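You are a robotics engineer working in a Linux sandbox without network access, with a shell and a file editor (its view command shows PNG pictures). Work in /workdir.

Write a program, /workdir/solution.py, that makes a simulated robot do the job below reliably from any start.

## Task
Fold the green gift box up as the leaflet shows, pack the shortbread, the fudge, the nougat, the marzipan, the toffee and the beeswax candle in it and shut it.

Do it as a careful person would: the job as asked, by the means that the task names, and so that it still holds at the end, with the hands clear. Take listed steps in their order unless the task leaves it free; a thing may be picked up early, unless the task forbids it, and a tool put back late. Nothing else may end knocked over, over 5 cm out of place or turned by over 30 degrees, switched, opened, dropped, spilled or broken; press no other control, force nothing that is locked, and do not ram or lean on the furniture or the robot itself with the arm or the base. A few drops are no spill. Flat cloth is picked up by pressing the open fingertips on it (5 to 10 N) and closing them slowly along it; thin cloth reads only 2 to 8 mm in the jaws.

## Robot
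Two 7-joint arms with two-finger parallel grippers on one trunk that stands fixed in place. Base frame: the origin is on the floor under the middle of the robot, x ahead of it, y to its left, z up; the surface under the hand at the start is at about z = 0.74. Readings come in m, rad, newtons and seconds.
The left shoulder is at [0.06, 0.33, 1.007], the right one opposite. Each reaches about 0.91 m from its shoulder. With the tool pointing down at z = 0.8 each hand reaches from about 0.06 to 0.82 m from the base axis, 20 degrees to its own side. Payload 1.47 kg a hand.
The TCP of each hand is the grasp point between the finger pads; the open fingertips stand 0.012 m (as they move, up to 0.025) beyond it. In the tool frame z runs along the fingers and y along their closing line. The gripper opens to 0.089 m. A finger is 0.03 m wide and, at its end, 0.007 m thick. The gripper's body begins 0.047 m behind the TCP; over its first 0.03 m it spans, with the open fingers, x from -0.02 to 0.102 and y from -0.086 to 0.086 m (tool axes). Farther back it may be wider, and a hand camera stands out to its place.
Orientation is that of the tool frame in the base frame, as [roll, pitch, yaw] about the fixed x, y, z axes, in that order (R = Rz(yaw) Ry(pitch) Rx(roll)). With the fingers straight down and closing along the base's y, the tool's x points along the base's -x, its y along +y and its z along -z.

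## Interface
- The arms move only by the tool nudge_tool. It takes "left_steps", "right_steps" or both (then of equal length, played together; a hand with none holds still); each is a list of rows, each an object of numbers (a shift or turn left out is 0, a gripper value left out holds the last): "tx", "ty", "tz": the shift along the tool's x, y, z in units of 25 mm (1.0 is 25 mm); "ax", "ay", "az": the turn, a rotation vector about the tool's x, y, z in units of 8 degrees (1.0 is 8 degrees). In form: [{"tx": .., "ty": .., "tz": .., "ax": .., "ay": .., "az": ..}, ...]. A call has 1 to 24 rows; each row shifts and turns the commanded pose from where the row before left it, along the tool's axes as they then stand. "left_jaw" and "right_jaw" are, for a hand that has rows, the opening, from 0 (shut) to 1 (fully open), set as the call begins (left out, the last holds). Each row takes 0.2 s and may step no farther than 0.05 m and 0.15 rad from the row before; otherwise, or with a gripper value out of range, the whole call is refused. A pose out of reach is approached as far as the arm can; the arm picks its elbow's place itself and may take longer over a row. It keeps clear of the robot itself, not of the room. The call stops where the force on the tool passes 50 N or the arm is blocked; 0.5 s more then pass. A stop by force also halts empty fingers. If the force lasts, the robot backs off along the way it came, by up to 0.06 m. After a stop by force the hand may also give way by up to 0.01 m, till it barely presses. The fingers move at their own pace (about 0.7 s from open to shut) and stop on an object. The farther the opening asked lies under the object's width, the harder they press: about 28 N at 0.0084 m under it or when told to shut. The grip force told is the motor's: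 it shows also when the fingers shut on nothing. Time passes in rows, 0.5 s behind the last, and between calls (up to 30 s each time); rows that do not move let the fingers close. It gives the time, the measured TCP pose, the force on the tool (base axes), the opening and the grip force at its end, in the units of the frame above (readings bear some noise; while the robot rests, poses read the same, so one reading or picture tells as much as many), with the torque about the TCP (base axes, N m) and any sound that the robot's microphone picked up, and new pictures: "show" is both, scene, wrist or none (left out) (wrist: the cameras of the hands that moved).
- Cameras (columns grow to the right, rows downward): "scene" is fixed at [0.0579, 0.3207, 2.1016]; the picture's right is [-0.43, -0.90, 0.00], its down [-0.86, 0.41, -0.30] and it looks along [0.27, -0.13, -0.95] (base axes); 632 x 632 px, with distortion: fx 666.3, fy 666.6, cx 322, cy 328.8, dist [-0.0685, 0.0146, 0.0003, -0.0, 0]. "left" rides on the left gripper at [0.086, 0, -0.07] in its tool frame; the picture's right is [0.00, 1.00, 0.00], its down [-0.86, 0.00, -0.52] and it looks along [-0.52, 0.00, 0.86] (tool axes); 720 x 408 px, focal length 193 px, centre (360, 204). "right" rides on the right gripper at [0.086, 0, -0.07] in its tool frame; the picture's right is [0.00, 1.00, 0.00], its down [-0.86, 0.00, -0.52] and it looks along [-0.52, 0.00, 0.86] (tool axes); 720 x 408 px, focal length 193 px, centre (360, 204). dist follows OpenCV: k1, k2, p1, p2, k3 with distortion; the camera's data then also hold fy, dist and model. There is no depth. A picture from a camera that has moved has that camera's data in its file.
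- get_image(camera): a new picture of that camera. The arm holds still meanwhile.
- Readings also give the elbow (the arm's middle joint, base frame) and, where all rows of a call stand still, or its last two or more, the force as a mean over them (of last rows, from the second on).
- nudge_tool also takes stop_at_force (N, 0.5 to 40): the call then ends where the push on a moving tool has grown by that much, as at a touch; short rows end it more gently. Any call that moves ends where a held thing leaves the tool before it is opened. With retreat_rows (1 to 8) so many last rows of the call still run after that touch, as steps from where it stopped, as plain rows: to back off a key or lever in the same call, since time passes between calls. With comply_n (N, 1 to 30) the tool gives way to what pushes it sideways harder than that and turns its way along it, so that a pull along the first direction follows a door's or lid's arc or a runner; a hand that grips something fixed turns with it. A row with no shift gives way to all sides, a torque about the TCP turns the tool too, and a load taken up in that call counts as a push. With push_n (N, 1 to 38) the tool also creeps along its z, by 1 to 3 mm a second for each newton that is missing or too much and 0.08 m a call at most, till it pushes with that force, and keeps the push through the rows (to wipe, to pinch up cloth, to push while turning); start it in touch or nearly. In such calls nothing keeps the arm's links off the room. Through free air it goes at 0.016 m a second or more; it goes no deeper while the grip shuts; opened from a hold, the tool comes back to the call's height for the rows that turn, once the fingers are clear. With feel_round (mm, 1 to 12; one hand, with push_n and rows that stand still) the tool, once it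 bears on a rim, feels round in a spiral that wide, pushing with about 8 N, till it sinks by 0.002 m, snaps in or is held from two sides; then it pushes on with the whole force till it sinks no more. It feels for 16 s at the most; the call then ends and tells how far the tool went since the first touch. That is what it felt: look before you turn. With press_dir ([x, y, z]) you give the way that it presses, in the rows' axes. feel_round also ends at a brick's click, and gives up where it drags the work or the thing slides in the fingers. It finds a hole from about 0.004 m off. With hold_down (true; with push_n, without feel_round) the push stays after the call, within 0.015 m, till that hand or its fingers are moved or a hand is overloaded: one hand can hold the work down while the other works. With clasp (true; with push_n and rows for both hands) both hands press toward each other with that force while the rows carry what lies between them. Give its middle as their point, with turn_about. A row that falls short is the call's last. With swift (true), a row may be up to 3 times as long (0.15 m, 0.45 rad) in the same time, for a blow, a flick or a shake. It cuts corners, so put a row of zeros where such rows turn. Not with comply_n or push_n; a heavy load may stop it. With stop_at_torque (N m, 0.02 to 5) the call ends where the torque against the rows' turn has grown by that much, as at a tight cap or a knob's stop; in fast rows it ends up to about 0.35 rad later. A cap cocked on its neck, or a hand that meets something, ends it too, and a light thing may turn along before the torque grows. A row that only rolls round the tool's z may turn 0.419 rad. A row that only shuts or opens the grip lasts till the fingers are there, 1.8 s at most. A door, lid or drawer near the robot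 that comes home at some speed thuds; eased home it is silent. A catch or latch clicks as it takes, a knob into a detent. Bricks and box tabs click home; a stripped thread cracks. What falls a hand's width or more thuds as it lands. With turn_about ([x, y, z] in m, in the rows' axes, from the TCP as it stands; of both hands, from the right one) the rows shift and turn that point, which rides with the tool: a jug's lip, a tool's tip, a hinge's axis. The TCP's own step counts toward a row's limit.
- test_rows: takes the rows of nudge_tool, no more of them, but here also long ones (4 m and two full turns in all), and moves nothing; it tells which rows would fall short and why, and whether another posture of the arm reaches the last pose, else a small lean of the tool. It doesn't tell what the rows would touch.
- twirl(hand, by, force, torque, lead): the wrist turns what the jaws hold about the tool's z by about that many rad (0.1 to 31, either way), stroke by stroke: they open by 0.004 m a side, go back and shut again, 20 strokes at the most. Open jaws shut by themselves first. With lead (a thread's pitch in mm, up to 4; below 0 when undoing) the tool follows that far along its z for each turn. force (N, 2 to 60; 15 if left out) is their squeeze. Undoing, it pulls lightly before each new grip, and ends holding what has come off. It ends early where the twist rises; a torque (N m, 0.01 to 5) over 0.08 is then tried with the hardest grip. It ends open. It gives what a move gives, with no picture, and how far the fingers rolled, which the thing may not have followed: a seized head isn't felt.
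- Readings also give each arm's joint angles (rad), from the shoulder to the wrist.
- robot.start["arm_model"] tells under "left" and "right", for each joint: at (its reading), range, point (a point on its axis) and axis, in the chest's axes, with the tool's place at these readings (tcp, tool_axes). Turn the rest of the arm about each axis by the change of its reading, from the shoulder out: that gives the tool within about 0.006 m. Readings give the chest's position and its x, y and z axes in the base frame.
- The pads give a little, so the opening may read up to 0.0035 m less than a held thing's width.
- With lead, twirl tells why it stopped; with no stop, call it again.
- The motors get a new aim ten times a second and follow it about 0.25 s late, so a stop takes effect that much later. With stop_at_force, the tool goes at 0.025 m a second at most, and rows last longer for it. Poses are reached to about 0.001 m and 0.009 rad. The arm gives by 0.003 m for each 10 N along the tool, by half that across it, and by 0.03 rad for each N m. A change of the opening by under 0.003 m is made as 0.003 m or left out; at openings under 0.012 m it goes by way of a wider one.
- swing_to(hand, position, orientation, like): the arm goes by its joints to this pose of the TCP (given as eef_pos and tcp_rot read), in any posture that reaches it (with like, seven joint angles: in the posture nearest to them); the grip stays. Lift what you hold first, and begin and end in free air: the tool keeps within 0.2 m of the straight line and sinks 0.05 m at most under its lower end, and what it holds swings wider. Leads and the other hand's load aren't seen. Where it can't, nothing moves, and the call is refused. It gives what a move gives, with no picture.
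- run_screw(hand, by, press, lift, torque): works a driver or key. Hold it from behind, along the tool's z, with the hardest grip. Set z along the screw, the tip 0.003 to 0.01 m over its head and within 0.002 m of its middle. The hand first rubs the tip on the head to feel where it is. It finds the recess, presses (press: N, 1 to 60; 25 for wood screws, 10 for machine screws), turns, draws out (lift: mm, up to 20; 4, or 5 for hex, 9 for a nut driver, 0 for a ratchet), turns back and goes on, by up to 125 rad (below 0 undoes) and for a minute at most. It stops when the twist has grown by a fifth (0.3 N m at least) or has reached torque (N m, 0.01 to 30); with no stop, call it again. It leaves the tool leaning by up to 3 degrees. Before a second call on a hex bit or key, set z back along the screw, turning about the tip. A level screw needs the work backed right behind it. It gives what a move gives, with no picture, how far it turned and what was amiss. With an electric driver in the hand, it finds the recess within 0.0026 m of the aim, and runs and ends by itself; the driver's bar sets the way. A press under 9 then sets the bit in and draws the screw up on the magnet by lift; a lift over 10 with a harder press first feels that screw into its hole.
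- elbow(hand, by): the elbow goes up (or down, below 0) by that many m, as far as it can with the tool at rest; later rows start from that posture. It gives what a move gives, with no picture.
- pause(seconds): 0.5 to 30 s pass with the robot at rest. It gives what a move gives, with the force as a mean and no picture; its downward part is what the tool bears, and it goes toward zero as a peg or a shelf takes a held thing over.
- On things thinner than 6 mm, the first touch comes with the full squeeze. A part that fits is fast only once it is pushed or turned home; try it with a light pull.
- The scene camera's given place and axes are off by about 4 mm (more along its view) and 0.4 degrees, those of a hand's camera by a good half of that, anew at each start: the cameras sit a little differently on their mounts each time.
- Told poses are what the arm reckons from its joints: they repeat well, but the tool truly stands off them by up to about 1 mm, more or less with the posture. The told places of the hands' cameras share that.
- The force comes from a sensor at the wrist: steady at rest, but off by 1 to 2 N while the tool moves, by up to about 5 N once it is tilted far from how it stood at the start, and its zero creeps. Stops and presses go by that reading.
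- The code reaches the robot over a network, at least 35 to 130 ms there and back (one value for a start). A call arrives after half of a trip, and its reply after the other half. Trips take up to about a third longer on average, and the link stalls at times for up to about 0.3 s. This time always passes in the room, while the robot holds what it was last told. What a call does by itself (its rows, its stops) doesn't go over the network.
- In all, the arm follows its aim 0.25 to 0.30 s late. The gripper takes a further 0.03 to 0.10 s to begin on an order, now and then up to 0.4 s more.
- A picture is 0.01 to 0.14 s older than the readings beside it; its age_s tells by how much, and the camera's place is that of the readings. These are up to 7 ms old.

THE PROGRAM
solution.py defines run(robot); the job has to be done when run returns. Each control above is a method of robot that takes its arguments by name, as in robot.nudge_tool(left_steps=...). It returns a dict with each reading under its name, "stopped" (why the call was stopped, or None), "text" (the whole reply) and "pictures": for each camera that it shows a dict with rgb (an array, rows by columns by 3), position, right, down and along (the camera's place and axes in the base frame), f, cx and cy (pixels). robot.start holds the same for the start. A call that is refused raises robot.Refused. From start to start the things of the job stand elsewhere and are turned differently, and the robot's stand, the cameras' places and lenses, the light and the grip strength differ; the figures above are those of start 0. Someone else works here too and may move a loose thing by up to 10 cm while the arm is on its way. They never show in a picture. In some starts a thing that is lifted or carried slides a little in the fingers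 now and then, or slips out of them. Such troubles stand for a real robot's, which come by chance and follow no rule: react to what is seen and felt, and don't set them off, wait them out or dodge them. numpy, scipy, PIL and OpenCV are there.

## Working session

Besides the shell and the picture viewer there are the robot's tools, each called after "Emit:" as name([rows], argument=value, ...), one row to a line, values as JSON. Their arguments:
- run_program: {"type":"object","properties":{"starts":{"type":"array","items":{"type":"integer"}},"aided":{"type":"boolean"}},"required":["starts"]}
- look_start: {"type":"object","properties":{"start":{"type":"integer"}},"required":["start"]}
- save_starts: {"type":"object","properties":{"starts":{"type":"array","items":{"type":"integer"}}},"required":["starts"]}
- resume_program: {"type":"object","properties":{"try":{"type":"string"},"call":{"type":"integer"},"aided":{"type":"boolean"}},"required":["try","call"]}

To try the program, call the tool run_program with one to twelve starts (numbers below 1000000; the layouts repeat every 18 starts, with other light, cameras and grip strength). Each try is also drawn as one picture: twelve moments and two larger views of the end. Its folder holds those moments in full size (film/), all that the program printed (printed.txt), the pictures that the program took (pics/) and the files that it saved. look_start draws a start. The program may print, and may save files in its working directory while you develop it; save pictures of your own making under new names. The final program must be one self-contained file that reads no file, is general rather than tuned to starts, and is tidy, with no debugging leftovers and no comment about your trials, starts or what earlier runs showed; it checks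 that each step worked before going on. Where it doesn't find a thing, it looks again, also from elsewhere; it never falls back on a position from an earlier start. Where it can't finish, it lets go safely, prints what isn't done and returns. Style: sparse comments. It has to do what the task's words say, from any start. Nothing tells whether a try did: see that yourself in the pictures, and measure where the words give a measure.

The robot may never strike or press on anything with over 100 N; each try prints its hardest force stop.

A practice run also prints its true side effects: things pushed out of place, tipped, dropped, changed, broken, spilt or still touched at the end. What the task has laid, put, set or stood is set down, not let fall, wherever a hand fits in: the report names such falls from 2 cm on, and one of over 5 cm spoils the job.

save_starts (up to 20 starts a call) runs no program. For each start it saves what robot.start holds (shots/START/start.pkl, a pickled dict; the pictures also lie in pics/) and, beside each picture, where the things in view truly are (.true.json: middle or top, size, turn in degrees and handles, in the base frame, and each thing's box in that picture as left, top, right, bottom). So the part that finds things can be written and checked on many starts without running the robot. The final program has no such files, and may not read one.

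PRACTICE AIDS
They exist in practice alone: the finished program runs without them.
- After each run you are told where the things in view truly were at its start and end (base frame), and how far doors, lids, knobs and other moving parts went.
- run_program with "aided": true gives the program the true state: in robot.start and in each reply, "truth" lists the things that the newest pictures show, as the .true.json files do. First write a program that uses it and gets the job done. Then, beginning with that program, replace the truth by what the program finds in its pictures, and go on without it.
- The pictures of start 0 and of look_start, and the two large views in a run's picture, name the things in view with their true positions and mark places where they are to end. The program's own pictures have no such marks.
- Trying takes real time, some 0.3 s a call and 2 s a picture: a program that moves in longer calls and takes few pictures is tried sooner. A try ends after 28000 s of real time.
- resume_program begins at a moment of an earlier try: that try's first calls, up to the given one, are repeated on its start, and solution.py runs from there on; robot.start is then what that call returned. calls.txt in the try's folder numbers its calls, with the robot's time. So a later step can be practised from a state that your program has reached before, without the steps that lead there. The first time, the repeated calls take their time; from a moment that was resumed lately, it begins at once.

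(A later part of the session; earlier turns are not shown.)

```bash
cd /workdir; sed -n 1,270p src/e_job.py
```

```text
# A point of the crease, the azimuth in which the flap lies from it, its length, and how far it is folded over.
# The tuck is creased only lightly: its spring is what keeps the lid shut.
FLAPS = {'near side': (V(-HALF_U, -0.005, 0), 180, 0.049, 169), 'far side': (V(HALF_U, 0.005, 0), 0, 0.049, 169),
         'near wing': (V(-0.0925, 0.205, 0), 180, 0.04, 169), 'far wing': (V(0.0925, 0.205, 0), 0, 0.04, 169),
         'inner wall': (V(0, -0.128, 0), 270, 0.05, 140), 'tuck': (V(0, 0.269, 0), 90, 0.041, 100)}
SLOTS = {'shortbread': (-0.052, 0.03), 'fudge': (0.002, 0.033), 'nougat': (0.052, 0.03),
         'marzipan': (0.002, -0.03), 'toffee': (-0.05, -0.031), 'beeswax candle': (0.053, -0.031)}
FRONT, BACK = V(0, -HALF_V, CARD / 2), V(0, HALF_V, CARD / 2)


def flap_turn(out, cam, skew, tilt):
    return rot(az(out), skew) @ ori(cam, tilt, out)


def pad(M, out, w):
    """The lower corner of the pad that lies towards azimuth out."""
    return V(lowest(M)[0], np.sign(M[:, 1] @ az(out)) * w / 2, tip_ext(w))


class Job(Bench):
    def expect(self, angles):
        for name, angle in angles.items():
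            for full in self.box.names:
                if full.endswith(name):
                    self.box[full] = angle

    def until(self, what, step, *args):
        """Repeat a step till it reports that it has worked."""
        note('STEP', what, args[:1])  # DEV
        mishap = None
        for attempt in range(8):
            try:
                self.doing = what
                if mishap:
                    self.back_off()
                    self.see(*self.creases)
                    if attempt in (2, 5):
                        self.moored.clear()
                if self.sprung():
                    self.locked = False
                    self.until('locking the front wall again', self.roll)
                self.doing, mishap = what, None
                self.moor()
                if step(*args):
                    return
            except Stopped as why:
                mishap = why
            note('RETRY', str(mishap)[:40])  # DEV
        raise Failed(mishap or 'repeating it does not help')

    def check(self, angles):
        """Look at the creases in work, which should now stand at about these angles."""
        self.expect(angles)
        self.see(*self.creases)

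    def lift_edge(self, h, hinge, out, length, M, rest, force=15, w=0.055):
        """Bear on a flap's cut edge with one pad and take it up along its arc. Returns where its crease was felt."""
        g, o, tip = self.g, az(out), pad(M, out, w)
        inward = lambda a: (M.T @ -radial(out, a)).tolist()

        def arc(goal, rows):
            d = self.at(h, touch) - hinge
            now = np.degrees(np.arctan2(d[2], o @ d))
            load = lambda a: self.axes @ (radial(out, a) * force - radial(out, a + 90) * 4 * np.clip((a - rest) / 15, 0, 1))
            path = [g.loaded(h, self.P(hinge + length * radial(out, a), M, touch), load(a), touch)[0] for a in np.linspace(now, goal, rows + 1)]
            g.move({h: [g.shifted(h, x - path[0]) for x in path[1:]]}, push_n=force, press_dir=inward((now + goal) / 2 - 5))
            self.rep(h, f'a{goal}', touch)  # DEV

        for dip in (0.0004, 0.0015, 0.002):
            touch = tip - V(0, 0, length * np.sin(D(rest)))
            p = hinge + o * (length * np.cos(D(rest)) + 0.004) - dip * UP
            g.move({h: [self.P(hinge + o * (length + 0.004) + 0.005 * UP, M, tip)]})
            g.tare(h)
            g.move({h: [self.P(p, M, tip), self.P(p - 0.007 * o, M, tip)]}, step=0.003)
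            self.rep(h, 'in', touch)  # DEV
            g.move({h: [g.shifted(h, 0.0003 * k * UP) for k in range(1, 4)]}, push_n=force + 1, press_dir=inward(rest))
            self.rep(h, 'in', touch)  # DEV
            if self.force(h) @ o > 0.4 * force:
                hinge = hinge + o * np.clip(o @ (self.at(h, touch) - hinge) - length + 0.002, -0.003, 0.003) * (rest == 0)
                arc(42, 5)
            bears = self.force(h) @ radial(out, 42) > 0.4 * force and self.at(h, touch)[2] > 0.015
            if bears:
                arc(72, 3)
            p, high = self.at(h, tip), length + 0.012
            g.move({h: [self.P(x, M, tip) for x in (p, V(*p[:2], high) + 0.01 * o, hinge + o * (length + 0.004) + high * UP)]}, step=0.015)
            if bears:
                break
            rest = max(rest, 3)
        return hinge

    def over(self, hinge, out, length, cam, skew, tilt, a):
        """The back of the shut fingers against a flap that stands at angle a."""
        M = flap_turn(out, cam, skew, np.interp(a, (40, 120), (3, tilt)))
        back = V(lowest(M)[0], -np.sign(M[:, 1] @ az(out)) * 0.007, TIP[2])
        return self.P(hinge + CARD / 2 * (UP + radial(out, a - 90)) + 0.675 * length * radial(out, a), M, back)

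    def squash(self, hinge, out, length, cam, skew, tilt):
        M = flap_turn(out, cam, skew, min(tilt, 14))
        return [self.P(hinge + CARD / 2 * UP + r * length * radial(out, a) + n * radial(out, a - 90), M, lowest(M))
                for a, r, n in ((135, 0.65, 0.003), (150, 0.78, 0.0015), (160, 0.82, 0.0015), (169, 0.82, 0.0015))]

    def flap(self, name, spots, least):
        """Fold a flap up and well over, as it springs back."""
        g, (hinge, out, length, most) = self.g, FLAPS[name]
        if self.box['back wall'] > 20:
            self.level('back wall')
        far, self.creases = 135 if most > 150 else most, [name] + [name[:-4] + ear for ear in ('front ear', 'back ear') if 'side' in name]
        ways = []
        for skew, tilt, h, cam in product((0, 12, -12, 24, -24), (25, 13), [OTHER[h] for h in spots], (out + 90, out - 90)):
            M, how = flap_turn(out, cam, skew, 7), (hinge, out, length, cam, skew, tilt)
            edge = hinge + az(out) * (length + 0.004)
            keys = [self.P(p, M, pad(M, out, 0.055)) for p in (edge + 0.06 * UP, edge, hinge + length * radial(out, 85))]
            keys += [self.over(*how, a) for a in (90, far)] + self.squash(*how)[-1:] * (most > 150)
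            ways.append(Way(h, 0.055, keys, how[3:], (abs(skew) + 25 - tilt) / 60 + 0.02 * ((az(cam)[1] > 0.5) == (h == R))))
        way = self.arrange(ways, self.stances(spots), 31)
        h, (cam, skew, tilt) = way.hand, way.detail
        if self.box[name] < 25:
            hinge = self.lift_edge(h, hinge, out, length, flap_turn(out, cam, skew, 7), max(0, self.box[name] - 3))
        M, p, how = flap_turn(out, cam, skew, 3), hinge + az(out) * (length + 0.008), (hinge, out, length, cam, skew, tilt)
        g.move({h: [self.P(p + (length + 0.011) * UP, M)] * 2 + [self.P(p + 0.01 * UP, M, V(lowest(M)[0], 0, TIP[2]))]}, jaw={h: 0}, step=0.02)
        g.move({h: [self.over(*how, a) for a in np.linspace(27, far, 8)]}, step=0.012)
        self.rep(h, 'over')  # DEV
        if most > 150:
            g.move({h: self.squash(*how)}, step=0.005)
            self.rep(h, 'squash', snap=True)  # DEV
        g.wait(2 if most > 150 else 0.5)
        back = [self.over(*how, a) for a in np.linspace(far - 20, 62, 5)]
        g.move({h: back + [raised(back[-1], 0.045)] * 2}, step=0.015)
        self.check({name: 66, 'wall top': 6} if name == 'inner wall' else dict(zip(self.creases, (0.53 * most, -37, -37))))
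        return self.box[name] > least

    def ear_pose(self, su, sv, M, a):
        e = V(-su * np.sin(D(a)), sv * np.cos(D(a)), 0)
        n = V(-su * np.cos(D(a)), -sv * np.sin(D(a)), 0)
        stand = CARD / 2 + 0.015 * abs(M[:, 0] @ n) + 0.007 * abs(M[:, 1] @ n) + max(0, -0.022 * M[:, 2] @ n)
        slant = np.interp(a, (-58, -35), (0.004, 0))
        z = np.interp(a, (40, 100), (0.007, 0.019)) + (M @ (TIP - lowest(M)))[2]
        return self.P(V(su * HALF_U, sv * 0.0733, z) + 0.04 * e - (stand + slant) * n, M)

    def ear(self, su, sv):
        """Sweep an ear round; low down, so that the side does not give way instead."""
        end, out = 'far' if su > 0 else 'near', 90 - 90 * su
        # A back ear that springs back much beyond square digs into the back wall as that rises.
        most = 174 if sv > 0 else 163
        name = f"{end} {'back' if sv > 0 else 'front'} ear"
        self.creases = name, end + ' side'
        ways = []
        for (h, own), to in product(((L, 90), (R, 270)), [out + su * sv * t for t in (0, 35, 70, -30)]):
            for cam, lean in [(own + t, 10) for t in (0, 45, -45, 90, -90)] + [(to + t, 20) for t in (180, 0, 150, 210)]:
                M = ori(cam, lean, to)
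                keys = [self.ear_pose(su, sv, M, a) for a in (-58, -20, 20, 60, 110, most)]
                cost = lean / 200 + 0.05 * (1 - az(cam) @ az(own)) + 0.1 * (1 - az(to) @ az(out + su * sv * 15))
                ways.append(Way(h, 0, [raised(keys[0], 0.06)] + keys + [raised(keys[3], 0.065)], M, cost))
        way = self.arrange(ways, self.stances({L: [(0, 0.05), (0.045, 0.02), (0.04, 0.15)], R: [(0, -0.05), (-0.035, -0.02), (-0.06, -0.115)]}))
        g, h, at = self.g, way.hand, lambda a: self.ear_pose(su, sv, way.detail, a)
        note('ear', su, sv, np.round(split(way.detail)[1]), np.round(np.degrees(split(way.detail)[0])))  # DEV
        g.move({h: [at(-58)]}, step=0.025)
        g.move({h: [at(a) for a in np.linspace(-38, most, 11)] + [at(most)] * 2}, step=0.018)
        self.rep(h, 'ear')  # DEV
        g.move({h: [at(a) for a in (140, 115, 90, 72)] + [raised(at(72), 0.06)] * 2}, step=0.02)
        self.check({name: 82, end + ' side': self.box[end + ' side'] - 5})
        return self.box[name] > 68

    def front_wall(self):
        """Take the front wall by its creased inner wall and stand it up."""
        g, box, self.creases = self.g, self.box, ('front wall', 'inner wall')
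        first = min(box['front wall'], 60)
        slope = np.clip(first + box['wall top'] + box['inner wall'], 75, 100)

        def grasp(cam, skew, a, r=0.025):
            b = np.interp(a, (first, 91), (slope, 90))
            return self.P(FRONT + 0.0515 * radial(270, a) + r * radial(270, b), flap_turn(270, cam, skew, 90 - b))

        ways = [Way(R, 0.045, [grasp(cam, skew, first, 0.07), grasp(cam, skew, first), grasp(cam, skew, 91)], (cam, skew), abs(skew) / 60)
                for skew in (0, -10, -20, 10) for cam in (0, 180)]
        cam, skew = self.arrange(ways, self.stances({L: [(0, 0.05)]})).detail
        g.move({R: [grasp(cam, skew, first)]}, step=0.02)
        g.grip(R, 0)
        self.rep(R, f'pinch {g.width(R)}')  # DEV
        g.move({R: [grasp(cam, skew, a) for a in np.linspace(first, 91, 8)[1:]]}, step=0.008)
        self.rep(R, 'raised')  # DEV
        g.wait(2)
        M = flap_turn(270, cam, skew, 0)
        g.move({R: [g.cmd[R], self.P(V(0, -0.095, 0.08), M), self.P(V(0, -0.105, 0.115), M)]}, jaw={R: 0.05}, step=0.012)
        self.check({'front wall': 46, 'wall top': 6, 'inner wall': 30})
        return box['front wall'] > 30

    def roll(self):
        """One finger rolls the inner wall over the front ears and down; the other keeps the front wall upright."""
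        if any(map(self.packed, THINGS)):
            raise Failed('the packed things are in the way')
        if self.box['base'] > 8:
            self.level('base')
        g, box, w, self.creases = self.g, self.box, 0.043, ('front wall', 'inner wall')
        approach = (-0.145, 0.115, 20), (-0.14, 0.072, 30), (-0.118, 0.072, 35), (-0.092, 0.078, 38), (-0.062, 0.076, 40)
        if sum(box[name] for name in SPRUNG) > 132:
            approach = (-0.12, 0.115, 20), (-0.1, 0.06, 38), (-0.08, 0.058, 40), (-0.066, 0.059, 40), (-0.054, 0.063, 40)

        def path(cam, skew):
            turns = [(V(0, v, z), flap_turn(270, cam, skew, tilt)) for v, z, tilt in approach + (
                (-0.0425, 0.065, 34), (-0.0405, 0.052, 25), (-0.046, 0.038, 11), (-0.053, 0.0305, 0))]
            return [self.P(p, M, pad(M, 90, w) * (0, 1, 1)) for p, M in turns]

        ways = [Way(R, w, path(cam, skew), (cam, skew), abs(skew) / 60) for skew in (0, -10, -20, 10) for cam in (0, 180)]
        cam, skew = self.arrange(ways, self.stances({L: [(0, 0.05)]})).detail
        M, way = flap_turn(270, cam, skew, 0), path(cam, skew)
        g.move({R: way[:2]})
        g.move({R: way[2:5]}, step=0.008)
        # The crease yields slowly; till it has, the fingertip gives way instead.
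        for ease in [[]] + [way[7:3:-1]] * 3:
            g.move({R: ease + way[5:6]}, step=0.008)
            g.move({R: way[6:]}, step=0.002)
            self.rep(R, 'roll', pad(M, 90, w) * (0, 1, 1), snap=True)  # DEV
            if self.at(R, pad(M, 90, w) * (0, 1, 1))[2] < 0.0365:
                break
        for v, z, jaw in ((-0.069, 0.026, 0.03), (-0.0705, 0.022, 0.021), (-0.0725, 0.02, 0.013), (-0.0734, 0.02, 0)):
            self.straddle(V(0, v, z), M, jaw)
        latched = g.width(R) < 0.022 and self.latch(M, ori(cam, 12, 180))
        g.grip(R, 0.04)
        g.move({R: [g.shifted(R, 0.085 * UP)] * 2})
        self.check(dict(zip(('front wall', 'wall top', 'inner wall', 'front ear', 'side'), (90, 82, 98, 90, 89) if latched else (51, 8, 61, 82, 85))))
        self.locked = bool(box['front wall'] > 80 and box['wall top'] + box['inner wall'] > 150)
        return self.locked

    def straddle(self, p, M, jaw):
        self.g.move({R: [self.P(p, M, V(0, 0, tip_ext(jaw)))] * 3}, jaw={R: jaw}, step=0.01)
        self.rep(R, f"w {jaw} {self.g.width(R)} {self.g.last['right_finger_force']}", snap=jaw == 0)  # DEV
        return self.g.last['text'].count('click')

    def latch(self, upright, M):
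        """The right hand squeezes the double wall at its foot again and again while the left bears on its top, till the tabs click."""
        g = self.g
        self.straddle(V(0, -0.069, 0.022), upright, 0.02)
        for v, jaw in ((-0.069, 0.02), (-0.0725, 0), (-0.0725, 0.0125)):
            self.straddle(V(-0.05, v, 0.011), M, jaw)
        self.let_go()
        self.expect({'front wall': 90, 'wall top': 55, 'inner wall': 121, 'front ear': 90, 'side': 88})
        views = self.pictures()
        state = self.eyes.track(self.box.state, views, ())
        self.seen((), views, state)  # DEV
        self.box.state = state
        poses = [self.P(V(0.08, -0.0715, 0.05), N, lowest(N))
                 for N in (ori(to + cam, lean, to) for to, lean, cam in product((10, 30, 55, 80), (25, 33), (0, 60, -60, 90, -90)))]
        pose = self.go([Way(L, 0, [raised(p, 0.03), p], p, 0.01 * i) for i, p in enumerate(poses)], R).detail
        g.move({L: [raised(pose, 0.008)]})
        g.tare(L)
        clicks = 0
        for down, inward in ((0.003, 0.001), (0.008, 0.003), (0.012, 0.005), (0.015, 0.006), (0.018, 0.007), (0.021, 0.008)):
            g.move({L: [(pose[0] + self.axes @ V(0, inward, -down), pose[1])]}, step=0.003)
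            self.rep(L, f'press {down}', lowest(pose[1]))  # DEV
            clicks += g.last['text'].count('click')
            if g.wrench(L)[2] > 31:
                break
        for _ in range(6):
            done = clicks > 1
            clicks += self.straddle(V(-0.05, -0.0715, 0.011), M, 0.016) + self.straddle(V(-0.05, -0.073, 0.011), M, 0)
            self.rep(L, 'L', lowest(pose[1]))  # DEV
            if done:
                break
        self.straddle(V(-0.05, -0.0725, 0.011), M, 0.016)
        borne = g.wrench(L)[2] > 15
        g.move({L: [pose, raised(pose, 0.05)]})
        return clicks > 0 or borne

    def back_wall(self):
        """Crease the back wall by tipping the tray up over it; the tray stays tipped and the lid flat."""
        if self.box['back wall'] > 20:
            self.level('back wall')
```

```bash
cd /workdir; sed -n 271,520p src/e_job.py; cat src/z_dev.py
```

```text
        g, box, corner, self.creases = self.g, self.box, V(-0.015, 0, TIP[2]), ('base', 'back wall')
        first = max(0, box['base'] + box['back wall'])

        def at(M, a, gap=0):
            heel = max(0, -0.03 * M[:, 0] @ radial(270, a))
            return self.P(BACK + (0.1551 + heel + gap) * radial(270, a) + 0.033 * radial(270, a + 90), M, corner)

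        turns = [(ori(270, lean, 270), cost) for lean, cost in ((20, 0), (12, 0.2), (28, 0.2))]
        ways = [Way(R, 0, [raised(at(M, 0, 0.008), 0.05)] + [at(M, a) for a in (0, 30, 60, 93)], M, cost) for M, cost in turns]
        stances = [((0, 0.112, CARD), ori(90 + cam, 33, 90 + off)) for cam, off in ((0, 0), (0, 20), (0, -20), (30, 0), (-30, 0))]
        M = self.arrange(ways, {L: stances}, 28).detail
        bear = lambda a: g.loaded(R, at(M, a), self.axes @ radial(270, a) * 9, corner)
        g.move({R: [at(M, first, 0.008), at(M, first, 0.002)]}, step=0.02)
        g.move({R: [bear(first)]}, step=0.003)
        self.rep(R, 'bear', corner)  # DEV
        g.move({R: [bear(a) for a in np.linspace(first, 91, 20)]})
        self.rep(R, 'tipped', corner, snap=True)  # DEV
        g.wait(2)
        g.move({R: [at(M, a, -0.001) for a in (80, 65, 50)] + [at(M, 45, 0.02)] + [raised(at(M, 45, 0.02), 0.04)] * 2}, step=0.02)
        self.check({'base': 38, 'back wall': 0})
        return box['base'] > 25

    def level(self, half):
        """Press the lid or the tray on to the table, so that the other rises. The tray is pressed on its double wall, which seats that."""
        g, self.creases, tray = self.g, ('base', 'back wall'), half == 'base'
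        h, out, far, high, force = (R, 270, 0.1503, 0.0494, 36 if self.locked else 5) if tray else (L, 90, 0.125, 0.0015, 5)
        self.withdraw(OTHER[h])
        at = lambda M, a, gap=0: self.P(BACK + far * radial(out, a) + (high + gap) * radial(out, a + 90), M)
        turns = [(ori(out + cam, lean, out), lean / 30 + abs(cam) / 900) for lean in (0, 8, 16) for cam in (0, -45, 45)]
        tipped, bend = self.box[half], self.box['base'] + self.box['back wall']
        M = self.go([Way(h, 0, [at(M, tipped, 0.03), at(M, tipped * (not tray))], M, cost) for M, cost in turns]).detail
        self.confirm()
        g.move({h: [at(M, a, 0.005) for a in np.linspace(tipped, 0, 5)]}, step=0.012)
        g.move({h: [at(M, 0), g.loaded(h, at(M, 0, -0.001), force * UP, TIP)]}, step=0.004)
        self.rep(h, 'ridge', snap=True)  # DEV
        g.move({h: [at(M, 0)] + [at(M, 0, 0.06)] * 2})
        self.check({'base': bend * (not tray), 'back wall': bend * tray})
        return self.box[half] < 8 and self.box['front wall'] > 80

    def grasps(self, name, views, bumps):
        """Ways to take a thing from where it lies to its slot. Where no view shows the table through it, space may be taken up."""
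        g, thing, slot, ways = self.g, self.things[name], self.slot(name), []
        solid = np.vstack([self.box.outline()] + [t.outline() for other, t in self.things.items() if other != name])
        solid = np.vstack([solid - dz * UP for dz in (0, 0.02, 0.04)])
        solid = solid[solid[:, 2] > TABLE + 0.006]
        around = thing.middle + np.mgrid[-0.12:0.121:0.008, -0.12:0.121:0.008, 0.012:0.11:0.012].reshape(3, 1, -1).T
        unseen = around[~np.any([view.clear(around) for view in views], 0) & (thing.beside(around) > 0.008)]
        for turn, shift in product(range(0, 360, 30 if thing.round else 90), V(0, 1, -1) * (0.005 if thing.round else 0.01)):
            lengthwise, cam = turn % 180 == 90 and not thing.round, thing.yaw + turn
            size = thing.size[0 if lengthwise else 1]
            for lean, to in ((0, 0), (12, cam), (12, cam + 180), (20, cam + 180), (10, cam + 90), (10, cam - 90)):
                def over(target, way):
                    M = ori(way, lean, to + way - cam)
                    return target.middle + shift * az(way) + (0.007 + 0.0002 * lean) * UP - M @ V(0, 0, tip_ext(size)), M

                pick = over(thing, cam)
                gap = beside_gripper(pick, size, solid).min()
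                w = size + np.clip(gap, 0.007, 0.018)
                cost = (0.1 * lengthwise + 12 * abs(shift) + lean / 100 + abs(pick[1][2, 1]) + (max(0, 0.011 - gap) / 0.009) ** 2
                        + 0.12 * np.sqrt((beside_gripper(pick, w, unseen) < 0.003).sum()) + sum(0.5 * (pick[1][:, 1] @ y) ** 6 for y in bumps))
                for end in slot.yaw + V(180, 0) + 90 * lengthwise:
                    place = over(slot, end)
                    tight = 60 * max(0, 0.004 - beside_gripper(place, size, solid).min())
                    ways += [Way(h, w, [raised(pick, 0.065), pick], (size, place), cost + tight + extra - 0.04 * az(own) @ (az(cam) + az(end)))
                             for h, own, extra in ((R, 270, 0.08), (L, 90, 0.33))]
        rated = []
        for way in sorted(ways, key=lambda w: w.cost):
            if len(rated) == 40:
                break
            score = g.glance(way.hand, way.keys, way.jaw)[0] > 0.1 and g.glance(way.hand, [raised(way.detail[1], 0.062), way.detail[1]], way.jaw)[0]
            if score > 0.15:
                rated.append(way._replace(cost=way.cost + 1 - score))
        return rated

    def slot(self, name):
        return self.things[name]._replace(middle=self.centre + self.axes @ V(*SLOTS[name], CARD), yaw=self.box.state[2] + 90)

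    def spot(self, name, views, expected, gap):
        """Look closely at a thing; tells whether it lies as expected."""
        thing = self.eyes.find(name, views, expected.middle, 0.025)
        self.spotted(name, views, thing)  # DEV
        if thing.score > 0.42:
            self.things[name] = thing
        return thing.score > 0.42 and thing.near(expected, gap)

    def seek(self, name):
        """Look down on where a thing was last, and if need be all over the table. Returns the views."""
        places, views = [self.centre + V(x, y, 0) for x, y in ((0, -0.25), (0, 0), (0.08, -0.4), (-0.1, -0.3))], []
        last = self.things.get(name)
        for place in [last.middle] + places if last else places:
            for shift in (V(0, -0.03, 0), V(0.11, 0.05, 0)):
                self.look_down(R, place + shift, 0.19, -75)
                views += self.pictures([R])
            self.things.pop(name, None)
            self.find_things([other for other in THINGS if not self.packed(other)], views[-2:])
            if last and name not in self.things:
                self.spot(name, views[-2:], last, 0)
            if name in self.things:
                return views
        raise Stopped(f'the {name} is not found')

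    def pack(self, name, bumps):
        g, self.creases = self.g, ['back wall']
        views = self.seek(name)
        if self.things[name].near(self.slot(name), 0.012):
            return True
        self.take_stock()
        planned, box = self.things[name], self.box.state[:3].copy()
        way = self.go(self.grasps(name, views, bumps))
        h, (size, place), (p, M) = way.hand, way.detail, way.keys[1]
        for height, step in ((0.028, 0.02), (0, 0.005)):
            if not self.spot(name, self.pictures([h]), planned, 0.012):
                return False
            thing = self.things[name]
            turn = rot(UP, (thing.yaw - planned.yaw + 90) % 180 - 90)
            pose = raised((thing.middle + turn @ (p - planned.middle), turn @ M), height + CARD * self.packed(name))
            if g.move({h: [pose] * 2}, step=step, stop_at_force=8):
                bumps.append(M[:, 1])
                return False
        for w in np.arange(size - 0.005, 0.01, -0.005)[:4]:
            g.grip(h, w)
            self.rep(h, f"grip {size} {g.width(h)} {g.last[h + '_finger_force']}")  # DEV
            if self.holds(h, 7):
                break
        else:
            raise Stopped('the fingers shut on nothing')
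        g.carrying, size = h, g.width(h)
        del self.things[name]
        carried = (not g.move({h: [g.shifted(h, 0.065 * UP)]}, step=0.02) and self.holds(h)
                   and self.go([Way(h, g.jaw[h], [raised(place, 0.062), place], None, 0)]) and self.holds(h) and self.set_down(h, place, box))
        g.carrying = None
        g.grip(h, size + 0.009)
        p, M = g.cmd[h]
        g.move({h: [(V(*p[:2], TABLE + 0.11), M)] * 2}, step=0.02)
        self.things[name] = thing._replace(middle=V(*p[:2], TABLE))
        return carried and self.spot(name, self.pictures([h]), self.slot(name), 0.012)

    def set_down(self, h, place, box):
        g = self.g
        self.see()
        turn = rot(UP, self.box.state[2] - box[2])
        place = self.centre + turn @ (place[0] - V(*box[:2], TABLE)), turn @ place[1]
        if g.move({h: [raised(place, 0.062), raised(place, 0.028)]}, step=0.02):
            return False
        g.move({h: [raised(place, 0.008), raised(place, 0.004), raised(place, 0.002), place]}, step=0.004, stop_at_force=5)
        self.rep(h, f"set {g.width(h)} {g.last[h + '_finger_force']}")  # DEV
        return self.holds(h)

    def shut(self):
        """The left hand swings the lid over and cradles it while the right leads the tuck in behind the front wall."""
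        g, w, self.creases = self.g, 0.085, ('back wall', 'lid', 'tuck')
        if self.closed():
            return True
        now = self.box['back wall'], min(self.box['lid'], 55)

        def behind(N, wall, lid, along, gap=0):
            p = BACK + 0.0483 * radial(90, wall) + along * radial(90, wall + lid) + (CARD / 2 + gap) * radial(90, wall + lid - 90)
            return self.P(p, N, V(0, -np.sign(N[1, 1]) * (w / 2 + 0.005), tip_ext(w)))

        def cradle(N, z, v=0.079):
            return self.P(V(0, v, z), N, V(0, np.sign(N[1, 1]) * w / 2, tip_ext(w)))

        def swing(N):
            stages = ((45, 1, 0.13, 0.012), (60, 4, 0.125, 0.004), (75, 8, 0.12), (90, 12, 0.11), (90, 25, 0.1), (90, 42, 0.09), (90, 55, 0.085))
            approach = [(*now, np.interp(sum(now), (60, 145), (along, 0.085)), gap) for along, gap in ((0.19, 0.05), (0.13, 0.03), (0.13, 0.025))]
            return [behind(N, *a) for a in approach + [s for s in stages if sum(s[:2]) > sum(now)]]

        ways = [Way(L, w, [raised(swing(N)[0], 0.05)] + swing(N) + [cradle(N, 0.024)], N, 0) for N in (ori(0, 30, 90), ori(180, 30, 90))]
        N = self.arrange(ways, {R: [((0, -0.0974, 0.04), ori(270, 30, 270))]}, 11).detail
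        g.move({L: swing(N)[:2]}, step=0.02)
        g.move({L: swing(N)[2:]}, step=0.012)
        self.rep(L, 'pushed', snap=True)  # DEV
        g.move({L: [cradle(N, 0.052, 0.083), cradle(N, 0.041)]}, step=0.005)
        self.rep(L, 'cradle', snap=True)  # DEV
        at = lambda v, z: self.P(V(0, v, z), ori(270, 8, 270), V(-0.015, 0, TIP[2]))
        (p, M), self.held = g.pose(R), None
        g.move({R: [(p + self.axes @ d, M) for d in (V(0, 0, 0), V(0, -0.004, 0.002), V(0, -0.025, 0.005))] + [at(-0.105, 0.085)]}, step=0.008)
        self.rep(R, 'outside', snap=True)  # DEV
        g.move({R: [at(-0.092, 0.083), at(-0.083, 0.068), at(-0.075, 0.06), at(-0.0625, 0.056)]}, step=0.005)
        self.rep(R, 'tucked', snap=True)  # DEV
        g.move({L: [cradle(N, 0.024)]}, step=0.004)
        self.rep(L, 'down', snap=True)  # DEV
        g.move({R: [at(-0.085, 0.056), at(-0.085, 0.095), at(-0.045, 0.095), at(-0.045, 0.075)]}, step=0.01)
        self.expect({'back wall': 88, 'lid': 91, 'tuck': 87, 'back ear': 90})
        g.move({R: [at(-0.045, 0.048)]}, step=0.002)
        self.rep(R, 'home', snap=True)  # DEV
        g.move({L: [g.shifted(L, self.axes @ V(0, 0.02, 0.07))]}, step=0.015)
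        g.move({R: [g.shifted(R, self.axes @ V(0, -0.04, 0.07))]}, step=0.015)
        g.wait(3)
        self.see(*self.creases)
        return self.closed()

    def closed(self):
        return self.box['back wall'] + self.box['lid'] > 176

    def fold(self):
        base = {L: [(0.045, 0.02), (0, 0.05)], R: [(-0.035, -0.02), (0, -0.05)]}
        lid = {L: [(0, 0.2), (0.03, 0.2), (0.04, 0.24)], R: [(0, 0.17), (-0.03, 0.17), (0.03, 0.17)]}
        self.until('folding the near side', self.flap, 'near side', base, 78)
        self.until('folding the far side', self.flap, 'far side', base, 78)
        for su, sv in ((1, 1), (-1, 1), (-1, -1), (1, -1)):
            self.until('folding an ear', self.ear, su, sv)
        self.until('creasing the inner wall', self.flap, 'inner wall', {L: [(0, 0.05)]}, 45)
        self.until('raising the front wall', self.front_wall)
        self.until('locking the front wall', self.roll)
        self.until('seating the front wall', self.level, 'base')
        self.until('creasing the back wall', self.back_wall)
        for name, least in (('far wing', 84), ('near wing', 84), ('tuck', 30)):
            self.until(f'folding the {name}', self.flap, name, lid, least)
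        self.until('setting the tray down', self.level, 'base')

    def fill(self):
        missing = list(THINGS)
        for _ in range(3):
            for name in missing:
                self.until(f'packing the {name}', self.pack, name, [])
            self.look_down(R, self.centre + self.axes @ V(0, 0.06, 0), 0.17)
            views = self.pictures([R])
            missing = [name for name in THINGS if not self.spot(name, views, self.slot(name), 0.018)]
            if not missing:
                return
        raise Failed('not seen in the box: ' + ', '.join(missing))

    def withdraw(self, *hands):
        self.let_go()
        for h in hands:
            self.go([Way(h, self.g.jaw[h], [self.g.park(h)], None, 0)])


def run(robot):
    job = Job(robot)
    try:
        job.survey()
        job.fold()
        job.fill()
        job.until('shutting the lid', job.shut)
        job.withdraw(L, R)
        note('DONE')  # DEV
    except (Failed, robot.Refused) as why:
        note('FAILED', why)  # DEV
        print(f'Not done: {job.doing} and all that follows ({why}).')
        with suppress(Failed, robot.Refused):
            job.back_off()


import pickle, time
np.set_printoptions(precision=3, suppress=True, linewidth=200)
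_f = open('log.txt', 'w')
_h = open('hist.pkl', 'wb')
TRUTH, CALLS, FRESH = {}, [0], set()
NAMES = {'left side': 'near side', 'right side': 'far side', 'left front ear': 'near front ear', 'right front ear': 'far front ear',
         'left back ear': 'near back ear', 'right back ear': 'far back ear', 'left lid wing': 'near wing', 'right lid wing': 'far wing', 'lid flap': 'tuck'}
SNAP = True


def note(*a):
    _f.write(' '.join(str(x) for x in a) + '\n'); _f.flush()


def keep(*a):
    pickle.dump(a, _h); _h.flush()


def learn(o):
    for t in o.get('truth', []) or []:
        n = t['name'][15:] if 'now' in t else t['name']
        TRUTH[NAMES.get(n, n)] = t; FRESH.add(NAMES.get(n, n))


def trace(g, control, args):
    o = g.last; CALLS[0] += 1; FRESH.clear()
    for l in o['text'].split('\n'):
        if l.strip() and not l.startswith(('clock', 'left_', 'right_', 'chest', 'stopped in', 'left joints', 'right joints')) and 'stops so far' not in l: note('   |', l[:220])
    if o['stopped']: note('   stopped:', o['stopped'][:150])
    keep('call', CALLS[0], control, {k: v for k, v in args.items() if 'steps' not in k}, {k: v for k, v in o.items() if k not in ('pictures', 'text', 'truth')})
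    gap = segment_gaps(*[g.arm[h].capsules(g.joints(h), g.width(h)) for h in (L, R)]).min()
    if gap < 0.008: note(f'   GAP {gap:.3f}')


def short(n):
    return n if ' ' not in n else ''.join(w[0] for w in n.split()) + ('g' if 'wing' in n else '')


def angles():
    return ' '.join(f"{short(n)}={t['now']:.0f}" for n, t in sorted(TRUTH.items()) if n in FRESH and 'now' in t and abs(t['now']) > 0.5)


def _pictures(s, hands=(L, R)):
    views = []
    for h in hands:
        o = s.robot.get_image(camera=h); CALLS[0] += 1; learn(o); views += s.eyes.views(o)
        views[-1].number = CALLS[0]
    return views


def cams(views):
    return [(v.hand, getattr(v, 'number', 0), {k: x for k, x in v.picture.items() if k != 'rgb'}) for v in views]


def _rep(s, h, tag='', point=TIP, snap=False):
    if snap and SNAP and TRUTH and not DRY(s):
        views = s.pictures([R if h == R or tag in ('pushed', 'cradle', 'down') else L])
        keep('snap', CALLS[0], tag, cams(views), s.box.state.copy(), dict(TRUTH), set(FRESH), dict(s.eyes.mount), s.eyes.gain)
    note(f"#{CALLS[0]} {tag} t={s.g.last['clock']} {h[0]} p={np.round(s.at(h, point) * 1000, 1)} F={np.round(s.force(h), 1)} ", angles())


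def DRY(s):
    return getattr(s.robot, 'dry', False) is True


def true_state(s):
    x = s.box.state.copy(); b = TRUTH['green gift box']
    for n in s.box.names:
        if n in FRESH and (s.box[n] or abs(TRUTH[n]['now']) > 3): x[s.box.slot(n)] = TRUTH[n]['now']
    x[:3] = *b['centre'][:2], b['yaw']
    if b['tilt'] > 5:
        x[:2] -= HALF_V * (1 - np.cos(D(b['tilt']))) * az(b['yaw'] + 90)[:2]
        x[s.box.slot('base')] = b['tilt']; x[s.box.slot('back wall')] = 0
    return x


def _seen(s, folded, views, state=None):
    if DRY(s): return None
    st = s.box.state if state is None else state
    keep('see', CALLS[0], folded, cams(views), s.box.state.copy(), dict(TRUTH), set(FRESH), dict(s.eyes.mount), s.eyes.gain)
    keep('job', CALLS[0], {n: tuple(t) for n, t in s.things.items()}, s.held, (s.g.fence, s.g.slopes), dict(s.g.cmd), dict(s.g.jaw), dict(s.g.zero), st)
    text = f"#{CALLS[0]} see {folded} t={s.g.last['clock']} agree={s.eyes.agreement(st, views).sum(1).round()} d={((st - s.box.state)[:3] * (1000, 1000, 1)).round(1)}"
    if not TRUTH:
        note(text, ' '.join(f'{short(n)}={st[s.box.slot(n)]:.0f}' for n in s.box.names if st[s.box.slot(n)]))
        return state
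    x = true_state(s); e = st - x
    note(text, 'err', (e[:3] * (1000, 1000, 1)).round(1), ' '.join(f'{short(n)}={x[i]:.0f}' + (f'({e[i]:+.0f})' if abs(e[i]) > 3 else '') + '?' * (n not in FRESH and n != 'base') for n in s.box.names for i in [s.box.slot(n)] if st[i] or x[i]))


def _spotted(s, name, views, sighting):
    if DRY(s): return
    keep('spot', CALLS[0], name, cams(views), s.box.state.copy(), dict(TRUTH), set(FRESH), dict(s.eyes.mount), s.eyes.gain, tuple(sighting))
    text = f'#{CALLS[0]} spot{len(views)} {name.split()[-1]} {sighting.score:.2f} local {(s.local(sighting.middle) * 1000).round(1)} {sighting.yaw}' + ' SIDE' * (sighting.size != THINGS[name])
    if name in FRESH:
        t = TRUTH[name]; text += f" err {((sighting.middle[:2] - t['centre'][:2]) * 1000).round(1)} {(sighting.yaw - t['yaw'] + 90) % 180 - 90:.0f} tilt {t['tilt']} z {t['foot_top_z']}"
    note(text)


Bench.rep, Bench.seen, Bench.pictures, Bench.spotted = _rep, _seen, _pictures, _spotted
```

```bash
cd /workdir; cat src/b_eyes.py
```

```text
TABLE = 0.74
STAND = 0.27
CARD = 0.003
HALF_U, HALF_V = 0.0965, 0.0768
THINGS = {'shortbread': (0.058, 0.036, 0.02), 'fudge': (0.056, 0.03, 0.02), 'nougat': (0.058, 0.026, 0.02),
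          'marzipan': (0.052, 0.028, 0.019), 'toffee': (0.043, 0.043, 0.019), 'beeswax candle': (0.038, 0.038, 0.021)}
# The least brightness, then rows of saturation, lowest hue and highest hue.
COLOURS = {'shortbread': (0.3, (0, -90, 270), (0.07, -90, 270), (0.12, 25, 90), (0.4, 36, 52)),
           'fudge': (0.15, (0.15, 5, 24), (1, 0, 9)),
           'nougat': (0.15, (0.15, 175, 230), (0.9, 175, 230)),
           'marzipan': (0.15, (0.12, -35, 18), (0.3, -28, 11), (0.45, -22, 3), (0.7, -12, 2)),
           'toffee': (0.05, (0.25, 18, 27.5), (0.7, 15, 26), (1, 8, 25)),
           'beeswax candle': (0.15, (0.4, 42, 70), (0.75, 35, 60), (1, 26, 52))}


def radial(out, deg):
    return az(out) * np.cos(D(deg)) + UP * np.sin(D(deg))


class Thing(namedtuple('Thing', 'score middle yaw size')):
    """A sighting: how sure it is (up to 1), the middle of the foot, the yaw, and the size as the thing lies."""

    @property
    def round(self):
        return self.size[0] == self.size[1]

    def beside(self, P):
        """How far points lie outside the footprint."""
        q = np.abs((P - self.middle) @ rot(UP, self.yaw))[..., :2]
        return np.linalg.norm(q, axis=-1) - self.size[0] / 2 if self.round else (q - V(*self.size[:2]) / 2).max(-1)

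    def outline(self):
        half = V(*self.size) / 2
        ring = np.clip([az(a) * (half[0] if self.round else 0.04) for a in range(0, 360, 10)], -half, half)
        return self.middle + ring @ rot(UP, self.yaw).T + self.size[2] * UP

    def near(self, other, gap):
        turn = 0 if self.round else (self.yaw - other.yaw + 90) % 180 - 90
        return self.size == other.size and np.linalg.norm(self.middle - other.middle) < gap and abs(turn) < 12


def blank():
    """The flat blank's panels in the box's frame: name -> (parent, outline); the first edge is the crease."""
    band = lambda u, v0, v1, u1=None: [(-u, v0), (u, v0), (u1 or u, v1), (-(u1 or u), v1)]
    panels = {'base': (None, band(HALF_U, HALF_V, -HALF_V)),
              'front wall': ('base', band(HALF_U, -HALF_V, -0.1247)),
              'wall top': ('front wall', band(0.0935, -0.1247, -0.1316)),
              'inner wall': ('wall top', band(0.0935, -0.1316, -0.1785, 0.092)),
              'back wall': (None, band(HALF_U, HALF_V, 0.125)),
              'lid': ('back wall', band(0.0925, 0.125, 0.269)),
              'tuck': ('lid', band(0.088, 0.269, 0.31, 0.076))}
    for s, end in ((-1, 'near'), (1, 'far')):
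        for name, parent, outline in (
                ('side', 'base', [(HALF_U, -0.0733), (HALF_U, 0.0733), (0.1455, 0.0733), (0.1455, -0.0733)]),
                ('front ear', end + ' side', [(0.0985, -0.0733), (0.1435, -0.0733), (0.1435, -0.1135), (0.1335, -0.1335), (0.0985, -0.1335)]),
                ('back ear', end + ' side', [(0.0985, 0.0733), (0.1435, 0.0733), (0.1435, 0.11), (0.1335, 0.13), (0.0985, 0.13)]),
                ('wing', 'lid', [(0.0925, 0.131), (0.0925, 0.262), (0.1325, 0.248), (0.1325, 0.176), (0.1205, 0.156), (0.1055, 0.139)])):
            panels[f'{end} {name}'] = parent, [(s * u, v) for u, v in outline]
    return panels


class Box:
    """The box as hinged panels. Its state is x, y, yaw and the angle of each crease (degrees)."""

    def __init__(self):
        panels = blank()
        self.names = list(panels)
        self.parent = [self.names.index(p) if p else -1 for p, _ in panels.values()]
        self.faces = np.tile(V([0, 0, 1, -CARD], [0, 0, -1, 0]), (len(panels), 4, 1))
        self.crease, rim = [], []
        for k, (_, outline) in enumerate(panels.values()):
            C = np.c_[outline, np.full(len(outline), CARD / 2)]
            for e, (a, b) in enumerate(zip(C, np.roll(C, -1, 0))):
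                out = unit(np.cross(b - a, UP))
                out *= np.sign(out @ (a - C.mean(0)))
                self.faces[k, e] = *out, -out @ a
                if e == 0:
                    self.crease.append((a, np.cross(UP, out)))
                n = round(np.linalg.norm(b - a) / 0.007)
                rim += [(k, e, a + (b - a) * (i + 0.5) / n + z * UP, out) for i in range(n) for z in (-CARD / 2, CARD / 2)]
        self.panel, side, self.rim, self.out = (np.array(x) for x in zip(*rim))
        joined = (self.faces @ np.c_[self.rim + 0.001 * self.out, np.ones(len(side))].T < 1e-9).all(1).any(0)
        votes = np.zeros(self.faces.shape[:2])
        np.add.at(votes, (self.panel, side), joined - 0.5)
        self.green = votes >= 0
        self.state = np.zeros(3 + len(panels))

    def slot(self, name):
        return 3 + self.names.index(name)

    def __getitem__(self, name):
        return self.state[self.slot(name)]

    def __setitem__(self, name, angle):
        self.state[self.slot(name)] = angle

    def hangs_on(self, name):
        """For each point of the outline, whether it moves with that crease."""
        moves = []
        for own, parent in zip(self.names, self.parent):
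            moves.append(own == name or (parent >= 0 and moves[parent]))
        return np.array(moves)[self.panel[1::2]]

    def spread(self, angle):
        """How far the state may be off: by angle for the creases that have been folded."""
        return np.r_[0.02, 0.02, 5, angle * (self.state[3:] != 0)]

    def frames(self, state):
        F = {-1: (rot(UP, state[2]), V(state[0], state[1], TABLE))}
        for k, (point, axis) in enumerate(self.crease):
            (M, t), turn = F[self.parent[k]], rotvec(axis * D(state[3 + k]))
            F[k] = M @ turn, t + M @ (point - turn @ point)
        return tuple(np.array(x)[1:] for x in zip(*F.values()))

    def place(self, frames, panel, P):
        return np.einsum('nij,nj->ni', frames[0][panel], P) + frames[1][panel]

    def outline(self):
        return self.place(self.frames(self.state), self.panel[1::2], self.rim[1::2])

    def cast(self, frames, view, pixel):
        """Whether these pixels show green card, and the depth at which they meet the box."""
        M, t = frames
        normals = self.faces[..., :3] @ M.transpose(0, 2, 1)
        above = np.einsum('kej,kj->ke', normals, view.position - t) + self.faces[..., 3]
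        slope = np.float32(normals) @ np.float32(view.rays(pixel).T) + 1e-12
        far = np.float32(-above[..., None]) / slope
        entry = np.where(slope < 0, far, 0)
        depth = entry.max(1)
        depth[(depth <= 0) | (depth > np.where(slope > 0, far, 9).min(1))] = 9
        k, i = depth.argmin(0), np.arange(len(pixel))
        return self.green[k, entry[k, :, i].argmax(1)] & (depth[k, i] < 9), depth[k, i]

    def edges(self, state, view):
        """The rim points that should show as an edge from green to brown: panel, place, pixel, normal, depth."""
        frames = self.frames(state)
        pixel, depth = view.project(self.place(frames, self.panel, self.rim))
        along = view.project(self.place(frames, self.panel, self.rim + 0.001 * np.cross(self.out, UP)))[0] - pixel
        normal = along[:, ::-1] * (1, -1) / (np.linalg.norm(along, axis=1)[:, None] + 1e-9)
        i = np.flatnonzero(view.sees(pixel, depth))
        (a, near), (b, far) = (self.cast(frames, view, pixel[i] + s * normal[i]) for s in (-0.1, 0.1))
        normal[i[b]] *= -1
        i = i[(a != b) & (np.abs(np.minimum(near, far) - depth[i]) < 0.003)]
        i = i[self.cast(frames, view, pixel[i] - 2.2 * normal[i])[0] & ~self.cast(frames, view, pixel[i] + 2 * normal[i])[0]]
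        return self.panel[i], self.rim[i], pixel[i], normal[i], depth[i]


class View:
    """A hand camera's picture. Its tint is above 0 on green card and below 0 on wood and cut edges."""

    def __init__(self, hand, picture, mount, gain):
        self.hand, self.picture, self.f = hand, picture, picture['f']
        self.middle = V(picture['cx'], picture['cy']) - 0.5
        self.rgb = cv2.GaussianBlur(np.float32(picture['rgb'] * gain), (0, 0), 0.6)
        red, green = self.rgb[..., 0], self.rgb[..., 1]
        self.tint = (green - red) / (green + red + 20)
        hue, self.saturation, self.value = cv2.split(cv2.cvtColor(self.rgb / 255, cv2.COLOR_RGB2HSV))
        self.hue = (hue + 90) % 360 - 90
        brown = (np.abs(hue - 30) < 12) & (np.abs(self.saturation - 0.54) < 0.2) & (self.value > 0.15)
        self.cast = np.median(np.append(hue[brown & (self.value > 0.35)], 30)) - 30
        self.wood = brown & (np.abs(hue - self.cast - 32.5) < 6)
        self.ground = self.wood | ((np.abs(hue - self.cast - 125) < 40) & (self.tint > 0.06))
        self.set_mount(mount)

    def likeness(self, name):
        """1 where a thing's colour shows, -1 on the table and the card, about 0 on all else."""
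        dark, (s, low, high) = COLOURS[name][0], np.array(COLOURS[name][1:]).T
        hue = self.hue - self.cast * (self.hue > 15)
        own = (hue > np.interp(self.saturation, s, low, 360, 360)) & (hue < np.interp(self.saturation, s, high)) & (self.value > dark)
        glare = (self.value > 0.45) * np.minimum(0.6, 3 * cv2.blur(np.float32(own), (31, 31)))
        return np.float32(np.select([own, self.ground, self.saturation * self.value > 0.2], [1, -1, -0.6], glare))

    def clear(self, P):
        """Whether the table or the card shows through these points."""
        return self.at(cv2.erode(np.float32(self.ground), np.ones((3, 3))), P) > 0.5

    def set_mount(self, mount):
        axes = Rot.from_matrix(np.array([self.picture[k] for k in ('right', 'down', 'along')]).T).as_matrix()
        self.position, self.axes = self.picture['position'] + axes @ mount[:3], axes @ rotvec(mount[3:])

    def project(self, P):
        d = (P - self.position) @ self.axes
        return self.middle + self.f * d[..., :2] / np.maximum(d[..., 2:], 0.005), d[..., 2]

    def rays(self, pixel):
        return np.c_[(pixel - self.middle) / self.f, np.ones(len(pixel))] @ self.axes.T

    def sees(self, pixel, depth):
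        return (depth > 0.02) & (pixel > 3).all(-1) & (pixel < np.array(self.tint.shape[::-1]) - 4).all(-1)

    def sample(self, image, pixel):
        pixel = np.float32(np.clip(pixel, -9, 9999))
        return cv2.remap(image, pixel[..., 0], pixel[..., 1], cv2.INTER_LINEAR)

    def at(self, image, P):
        pixel, depth = self.project(P)
        return self.sample(image, np.where(depth[..., None] > 0.02, pixel, -9))

    def find_edges(self, pixel, normal, reach):
        """How far along each normal the nearest edge from green to brown lies, and whether the place is in plain view."""
        if not len(pixel):
            return np.zeros(0), np.zeros(0, bool)
        s = np.arange(-reach - 3, reach + 4)
        T = self.sample(self.tint, pixel[:, None] + s[:, None] * normal[:, None])
        a, b = T[:, 2:-3] - 0.04, T[:, 3:-2] - 0.04
        edge = (a > 0) & (b <= 0) & (T[:, :-5] > 0.11) & (np.minimum(np.minimum(T[:, 3:-2], T[:, 4:-1]), T[:, 5:]) < -0.045)
        where = np.where(edge, s[2:-3] + a / np.maximum(a - b, 1e-6), 99)
        plain = T[:, [reach, reach + 6]]
        return where[np.arange(len(T)), np.abs(where).argmin(1)], ((plain > 0.1) | (plain < -0.06)).all(1)


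class Eyes:
    def __init__(self, start):
        self.box, self.mount, self.gain = Box(), {}, {}
        for h in (L, R):
            # The gripper's white housing fills the bottom middle of its camera's picture.
            rgb = start['pictures'][h]['rgb']
            rows, columns = rgb.shape[:2]
            white = np.median(rgb[-rows // 11:, columns // 3:-columns // 3], (0, 1)) + 1
            self.mount[h], self.gain[h] = np.zeros(6), np.clip(white[1] / white * (1.01, 1, 0.98), 0.88, 1.12)

    def views(self, reply):
        return [View(h, p, self.mount[h], self.gain[h]) for h, p in reply['pictures'].items() if h in self.mount]

    def agreement(self, state, views):
        """For each panel, how many edge points are seen where the state has them, and how many are missed."""
        count = np.zeros((2, len(self.box.names)))
        for view in views:
            panel, _, pixel, normal, depth = self.box.edges(state, view)
            off, plain = view.find_edges(pixel, normal, 8)
            near = np.exp(-(off / (1.3 + 0.0012 * view.f / depth)) ** 4)
            count += [np.bincount(panel, w, count.shape[1]) for w in (near, plain * (1 - near))]
        return count

    def score(self, state, views):
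        return self.agreement(state, views).sum(1) @ (1, -1)

    def fits(self, state, views, odds=2):
        seen, missed = self.agreement(state, views).sum(1)
        return seen > odds * max(20, missed)

    def track(self, state, views, folded):
        """Fit a state to the views; the folded creases may stand at any angle that card can rest at."""
        state = self.fit(state, views, self.box.spread(4))
        for name in folded:
            trials = np.tile(state, (52, 1))
            trials[1:, self.box.slot(name)] = np.linspace(-45 if 'ear' in name else 0.1, 107, 51)
            best = max(trials, key=lambda s: self.score(s, views) - min(0.4 * np.abs(s - state).sum(), 8))
            if (best != state).any():
                state = self.fit(best, views, self.box.spread(3))
        return state

    def fit(self, start, views, spread, calibrate=False, reaches=(0.012, 0.009, 0.006, 0.004, 0.003, 0.002, 0.002)):
        """The state near start that best fits the edges seen; with calibrate, the camera mounts are fitted too."""
        box, n = self.box, len(start)
        x = np.r_[start, self.mount[L], self.mount[R]]
        prior = np.r_[start, np.zeros(12)]
        sigma = np.r_[spread, np.tile([0.002] * 3 + [0.004] * 3, 2) * calibrate]
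        free = np.flatnonzero(sigma)

        def mounted(x):
            for view in views * calibrate:
                view.set_mount(x[n:n + 6] if view.hand == L else x[n + 6:])
            return box.frames(x)

        def across(x):
            frames = mounted(x)
            return np.concatenate([(v.project(box.place(frames, e[0], e[1]))[0] * e[3]).sum(1) for v, e in zip(views, edges)])

        for reach in reaches:
            edges = [box.edges(x, view) for view in views]
            off = np.concatenate([v.find_edges(e[2], e[3], 20)[0] for v, e in zip(views, edges)])
            zoom = np.concatenate([v.f / e[4] for v, e in zip(views, edges)])
            weight = np.maximum(0, 1 - (off / (1.5 + reach * zoom)) ** 2) / (0.8 + 0.001 * zoom)
            now = across(x)
            J = np.array([across(x + 0.01 * sigma[i] * np.eye(len(x))[i]) - now for i in free]).T * 100 * weight[:, None]
            pull = (prior - x)[free] / sigma[free]
            x[free] += sigma[free] * np.linalg.solve(J.T @ J + np.eye(len(free)), J.T @ (weight * off) + pull)
            mounted(x)
        self.mount = {L: x[n:n + 6], R: x[n + 6:]}
        return x[:n]

    def search(self, views, span, turn):
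        """The place, within span and turn of the present one, where the box covers the most green and the least wood."""
        box, proofs = self.box, []
        for view in views:
            tint = view.tint[::15, ::15].T
            proof = np.float32(tint > 0.1) - (tint < -0.05)
            proofs.append((view, 15 * np.argwhere(proof), proof[proof != 0]))

        def cover(state):
            frames = box.frames(state)
            return sum(proof @ box.cast(frames, view, pixel)[0] for view, pixel, proof in proofs)

        state, step = box.state, V(0.035, 0.035, 11)
        ticks = [range(-n, n + 1) for n in np.int32(np.round((span, span, turn) / step))]
        for _ in range(8):
            state = max((np.r_[state[:3] + step * k, state[3:]] for k in product(*ticks)), key=cover)
            step, ticks = 0.65 * step, [(0, -1, 1)] * 3
        return state

    def back_line(self, views, things):
        """Points on the line where the free table ends behind the box."""
        x0, y0 = self.box.state[:2]
        xs, ys = x0 + np.arange(0, 0.4, 0.004), y0 + np.arange(-0.56, 0.26, 0.004)
        P = np.stack(np.meshgrid(xs, ys, TABLE), -1)[:, :, 0]
        free = np.uint8(np.any([v.at(np.float32(v.wood), P) > 0.5 for v in views], 0))
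        corners = np.int32((self.box.outline()[:, :2] - (xs[0], ys[0])) / 0.004)
        cv2.fillConvexPoly(free, cv2.convexHull(corners), 1)
        for thing in things.values():
            free[np.linalg.norm(P - thing.middle, axis=-1) < 0.042] = 1
        free[:, :10] = 1
        free = cv2.morphologyEx(cv2.morphologyEx(free, cv2.MORPH_CLOSE, np.ones((7, 3))), cv2.MORPH_OPEN, np.ones((17, 1)))
        labels = cv2.connectedComponents(free, connectivity=4)[1]
        ends = np.where(labels == labels[0, 0], xs, 0).max(1)
        return np.c_[ends, ys][::3]

    def find(self, name, views, near, span):
        """The best sighting of a thing within span of a place; it may lie flat or on its side."""
        (length, width, height), found = THINGS[name], []
        proofs = [(view, view.likeness(name)) for view in views]
        for size in ((length, width, height), (length, height, width)):
            thing = self.match(size, proofs, near, span, 0.001 if span < 0.06 else 0.003)
            found.append(thing if span < 0.06 else self.match(size, proofs, thing.middle, 0.008, 0.001))
        return found[1] if found[1].score > max(0.7, found[0].score + 0.04) else found[0]

    def match(self, size, proofs, near, span, cell):
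        """What has a thing's colour both at its foot and at its top is its footprint."""
        n, m = round(0.042 / cell), round((span + 0.042) / cell)
        ticks = np.arange(-m, m + 1) * cell
        P = near + np.stack(np.meshgrid(ticks, ticks, 0), -1)[:, :, 0]
        top = P + size[2] * UP
        proof = sum(np.minimum(view.at(image, P), view.at(image, top)) for view, image in proofs)
        seen = sum(view.sees(*view.project(top)) for view, _ in proofs)
        lettering = cv2.getStructuringElement(cv2.MORPH_ELLIPSE, (round(0.009 / cell),) * 2)
        proof, found = cv2.morphologyEx(np.float32(proof / np.maximum(seen, 1)), cv2.MORPH_CLOSE, lettering), []
        for yaw in np.arange(0, 180, 2000 * cell) if size[0] > size[1] else [0]:
            out = Thing(0, P[n, n], yaw, size).beside(P[:2 * n + 1, :2 * n + 1])
            inner = np.clip(0.5 - out / cell, 0, 1)
            ring = np.clip(0.5 - (out - 0.006) / cell, 0, 1) - inner
            _, score, _, (j, i) = cv2.minMaxLoc(cv2.matchTemplate(proof, np.float32(inner / inner.sum() - ring / ring.sum()) / 2, cv2.TM_CCORR))
            found.append(Thing(score, P[i + n, j + n], yaw, size))
        return max(found, key=lambda thing: thing.score)
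```

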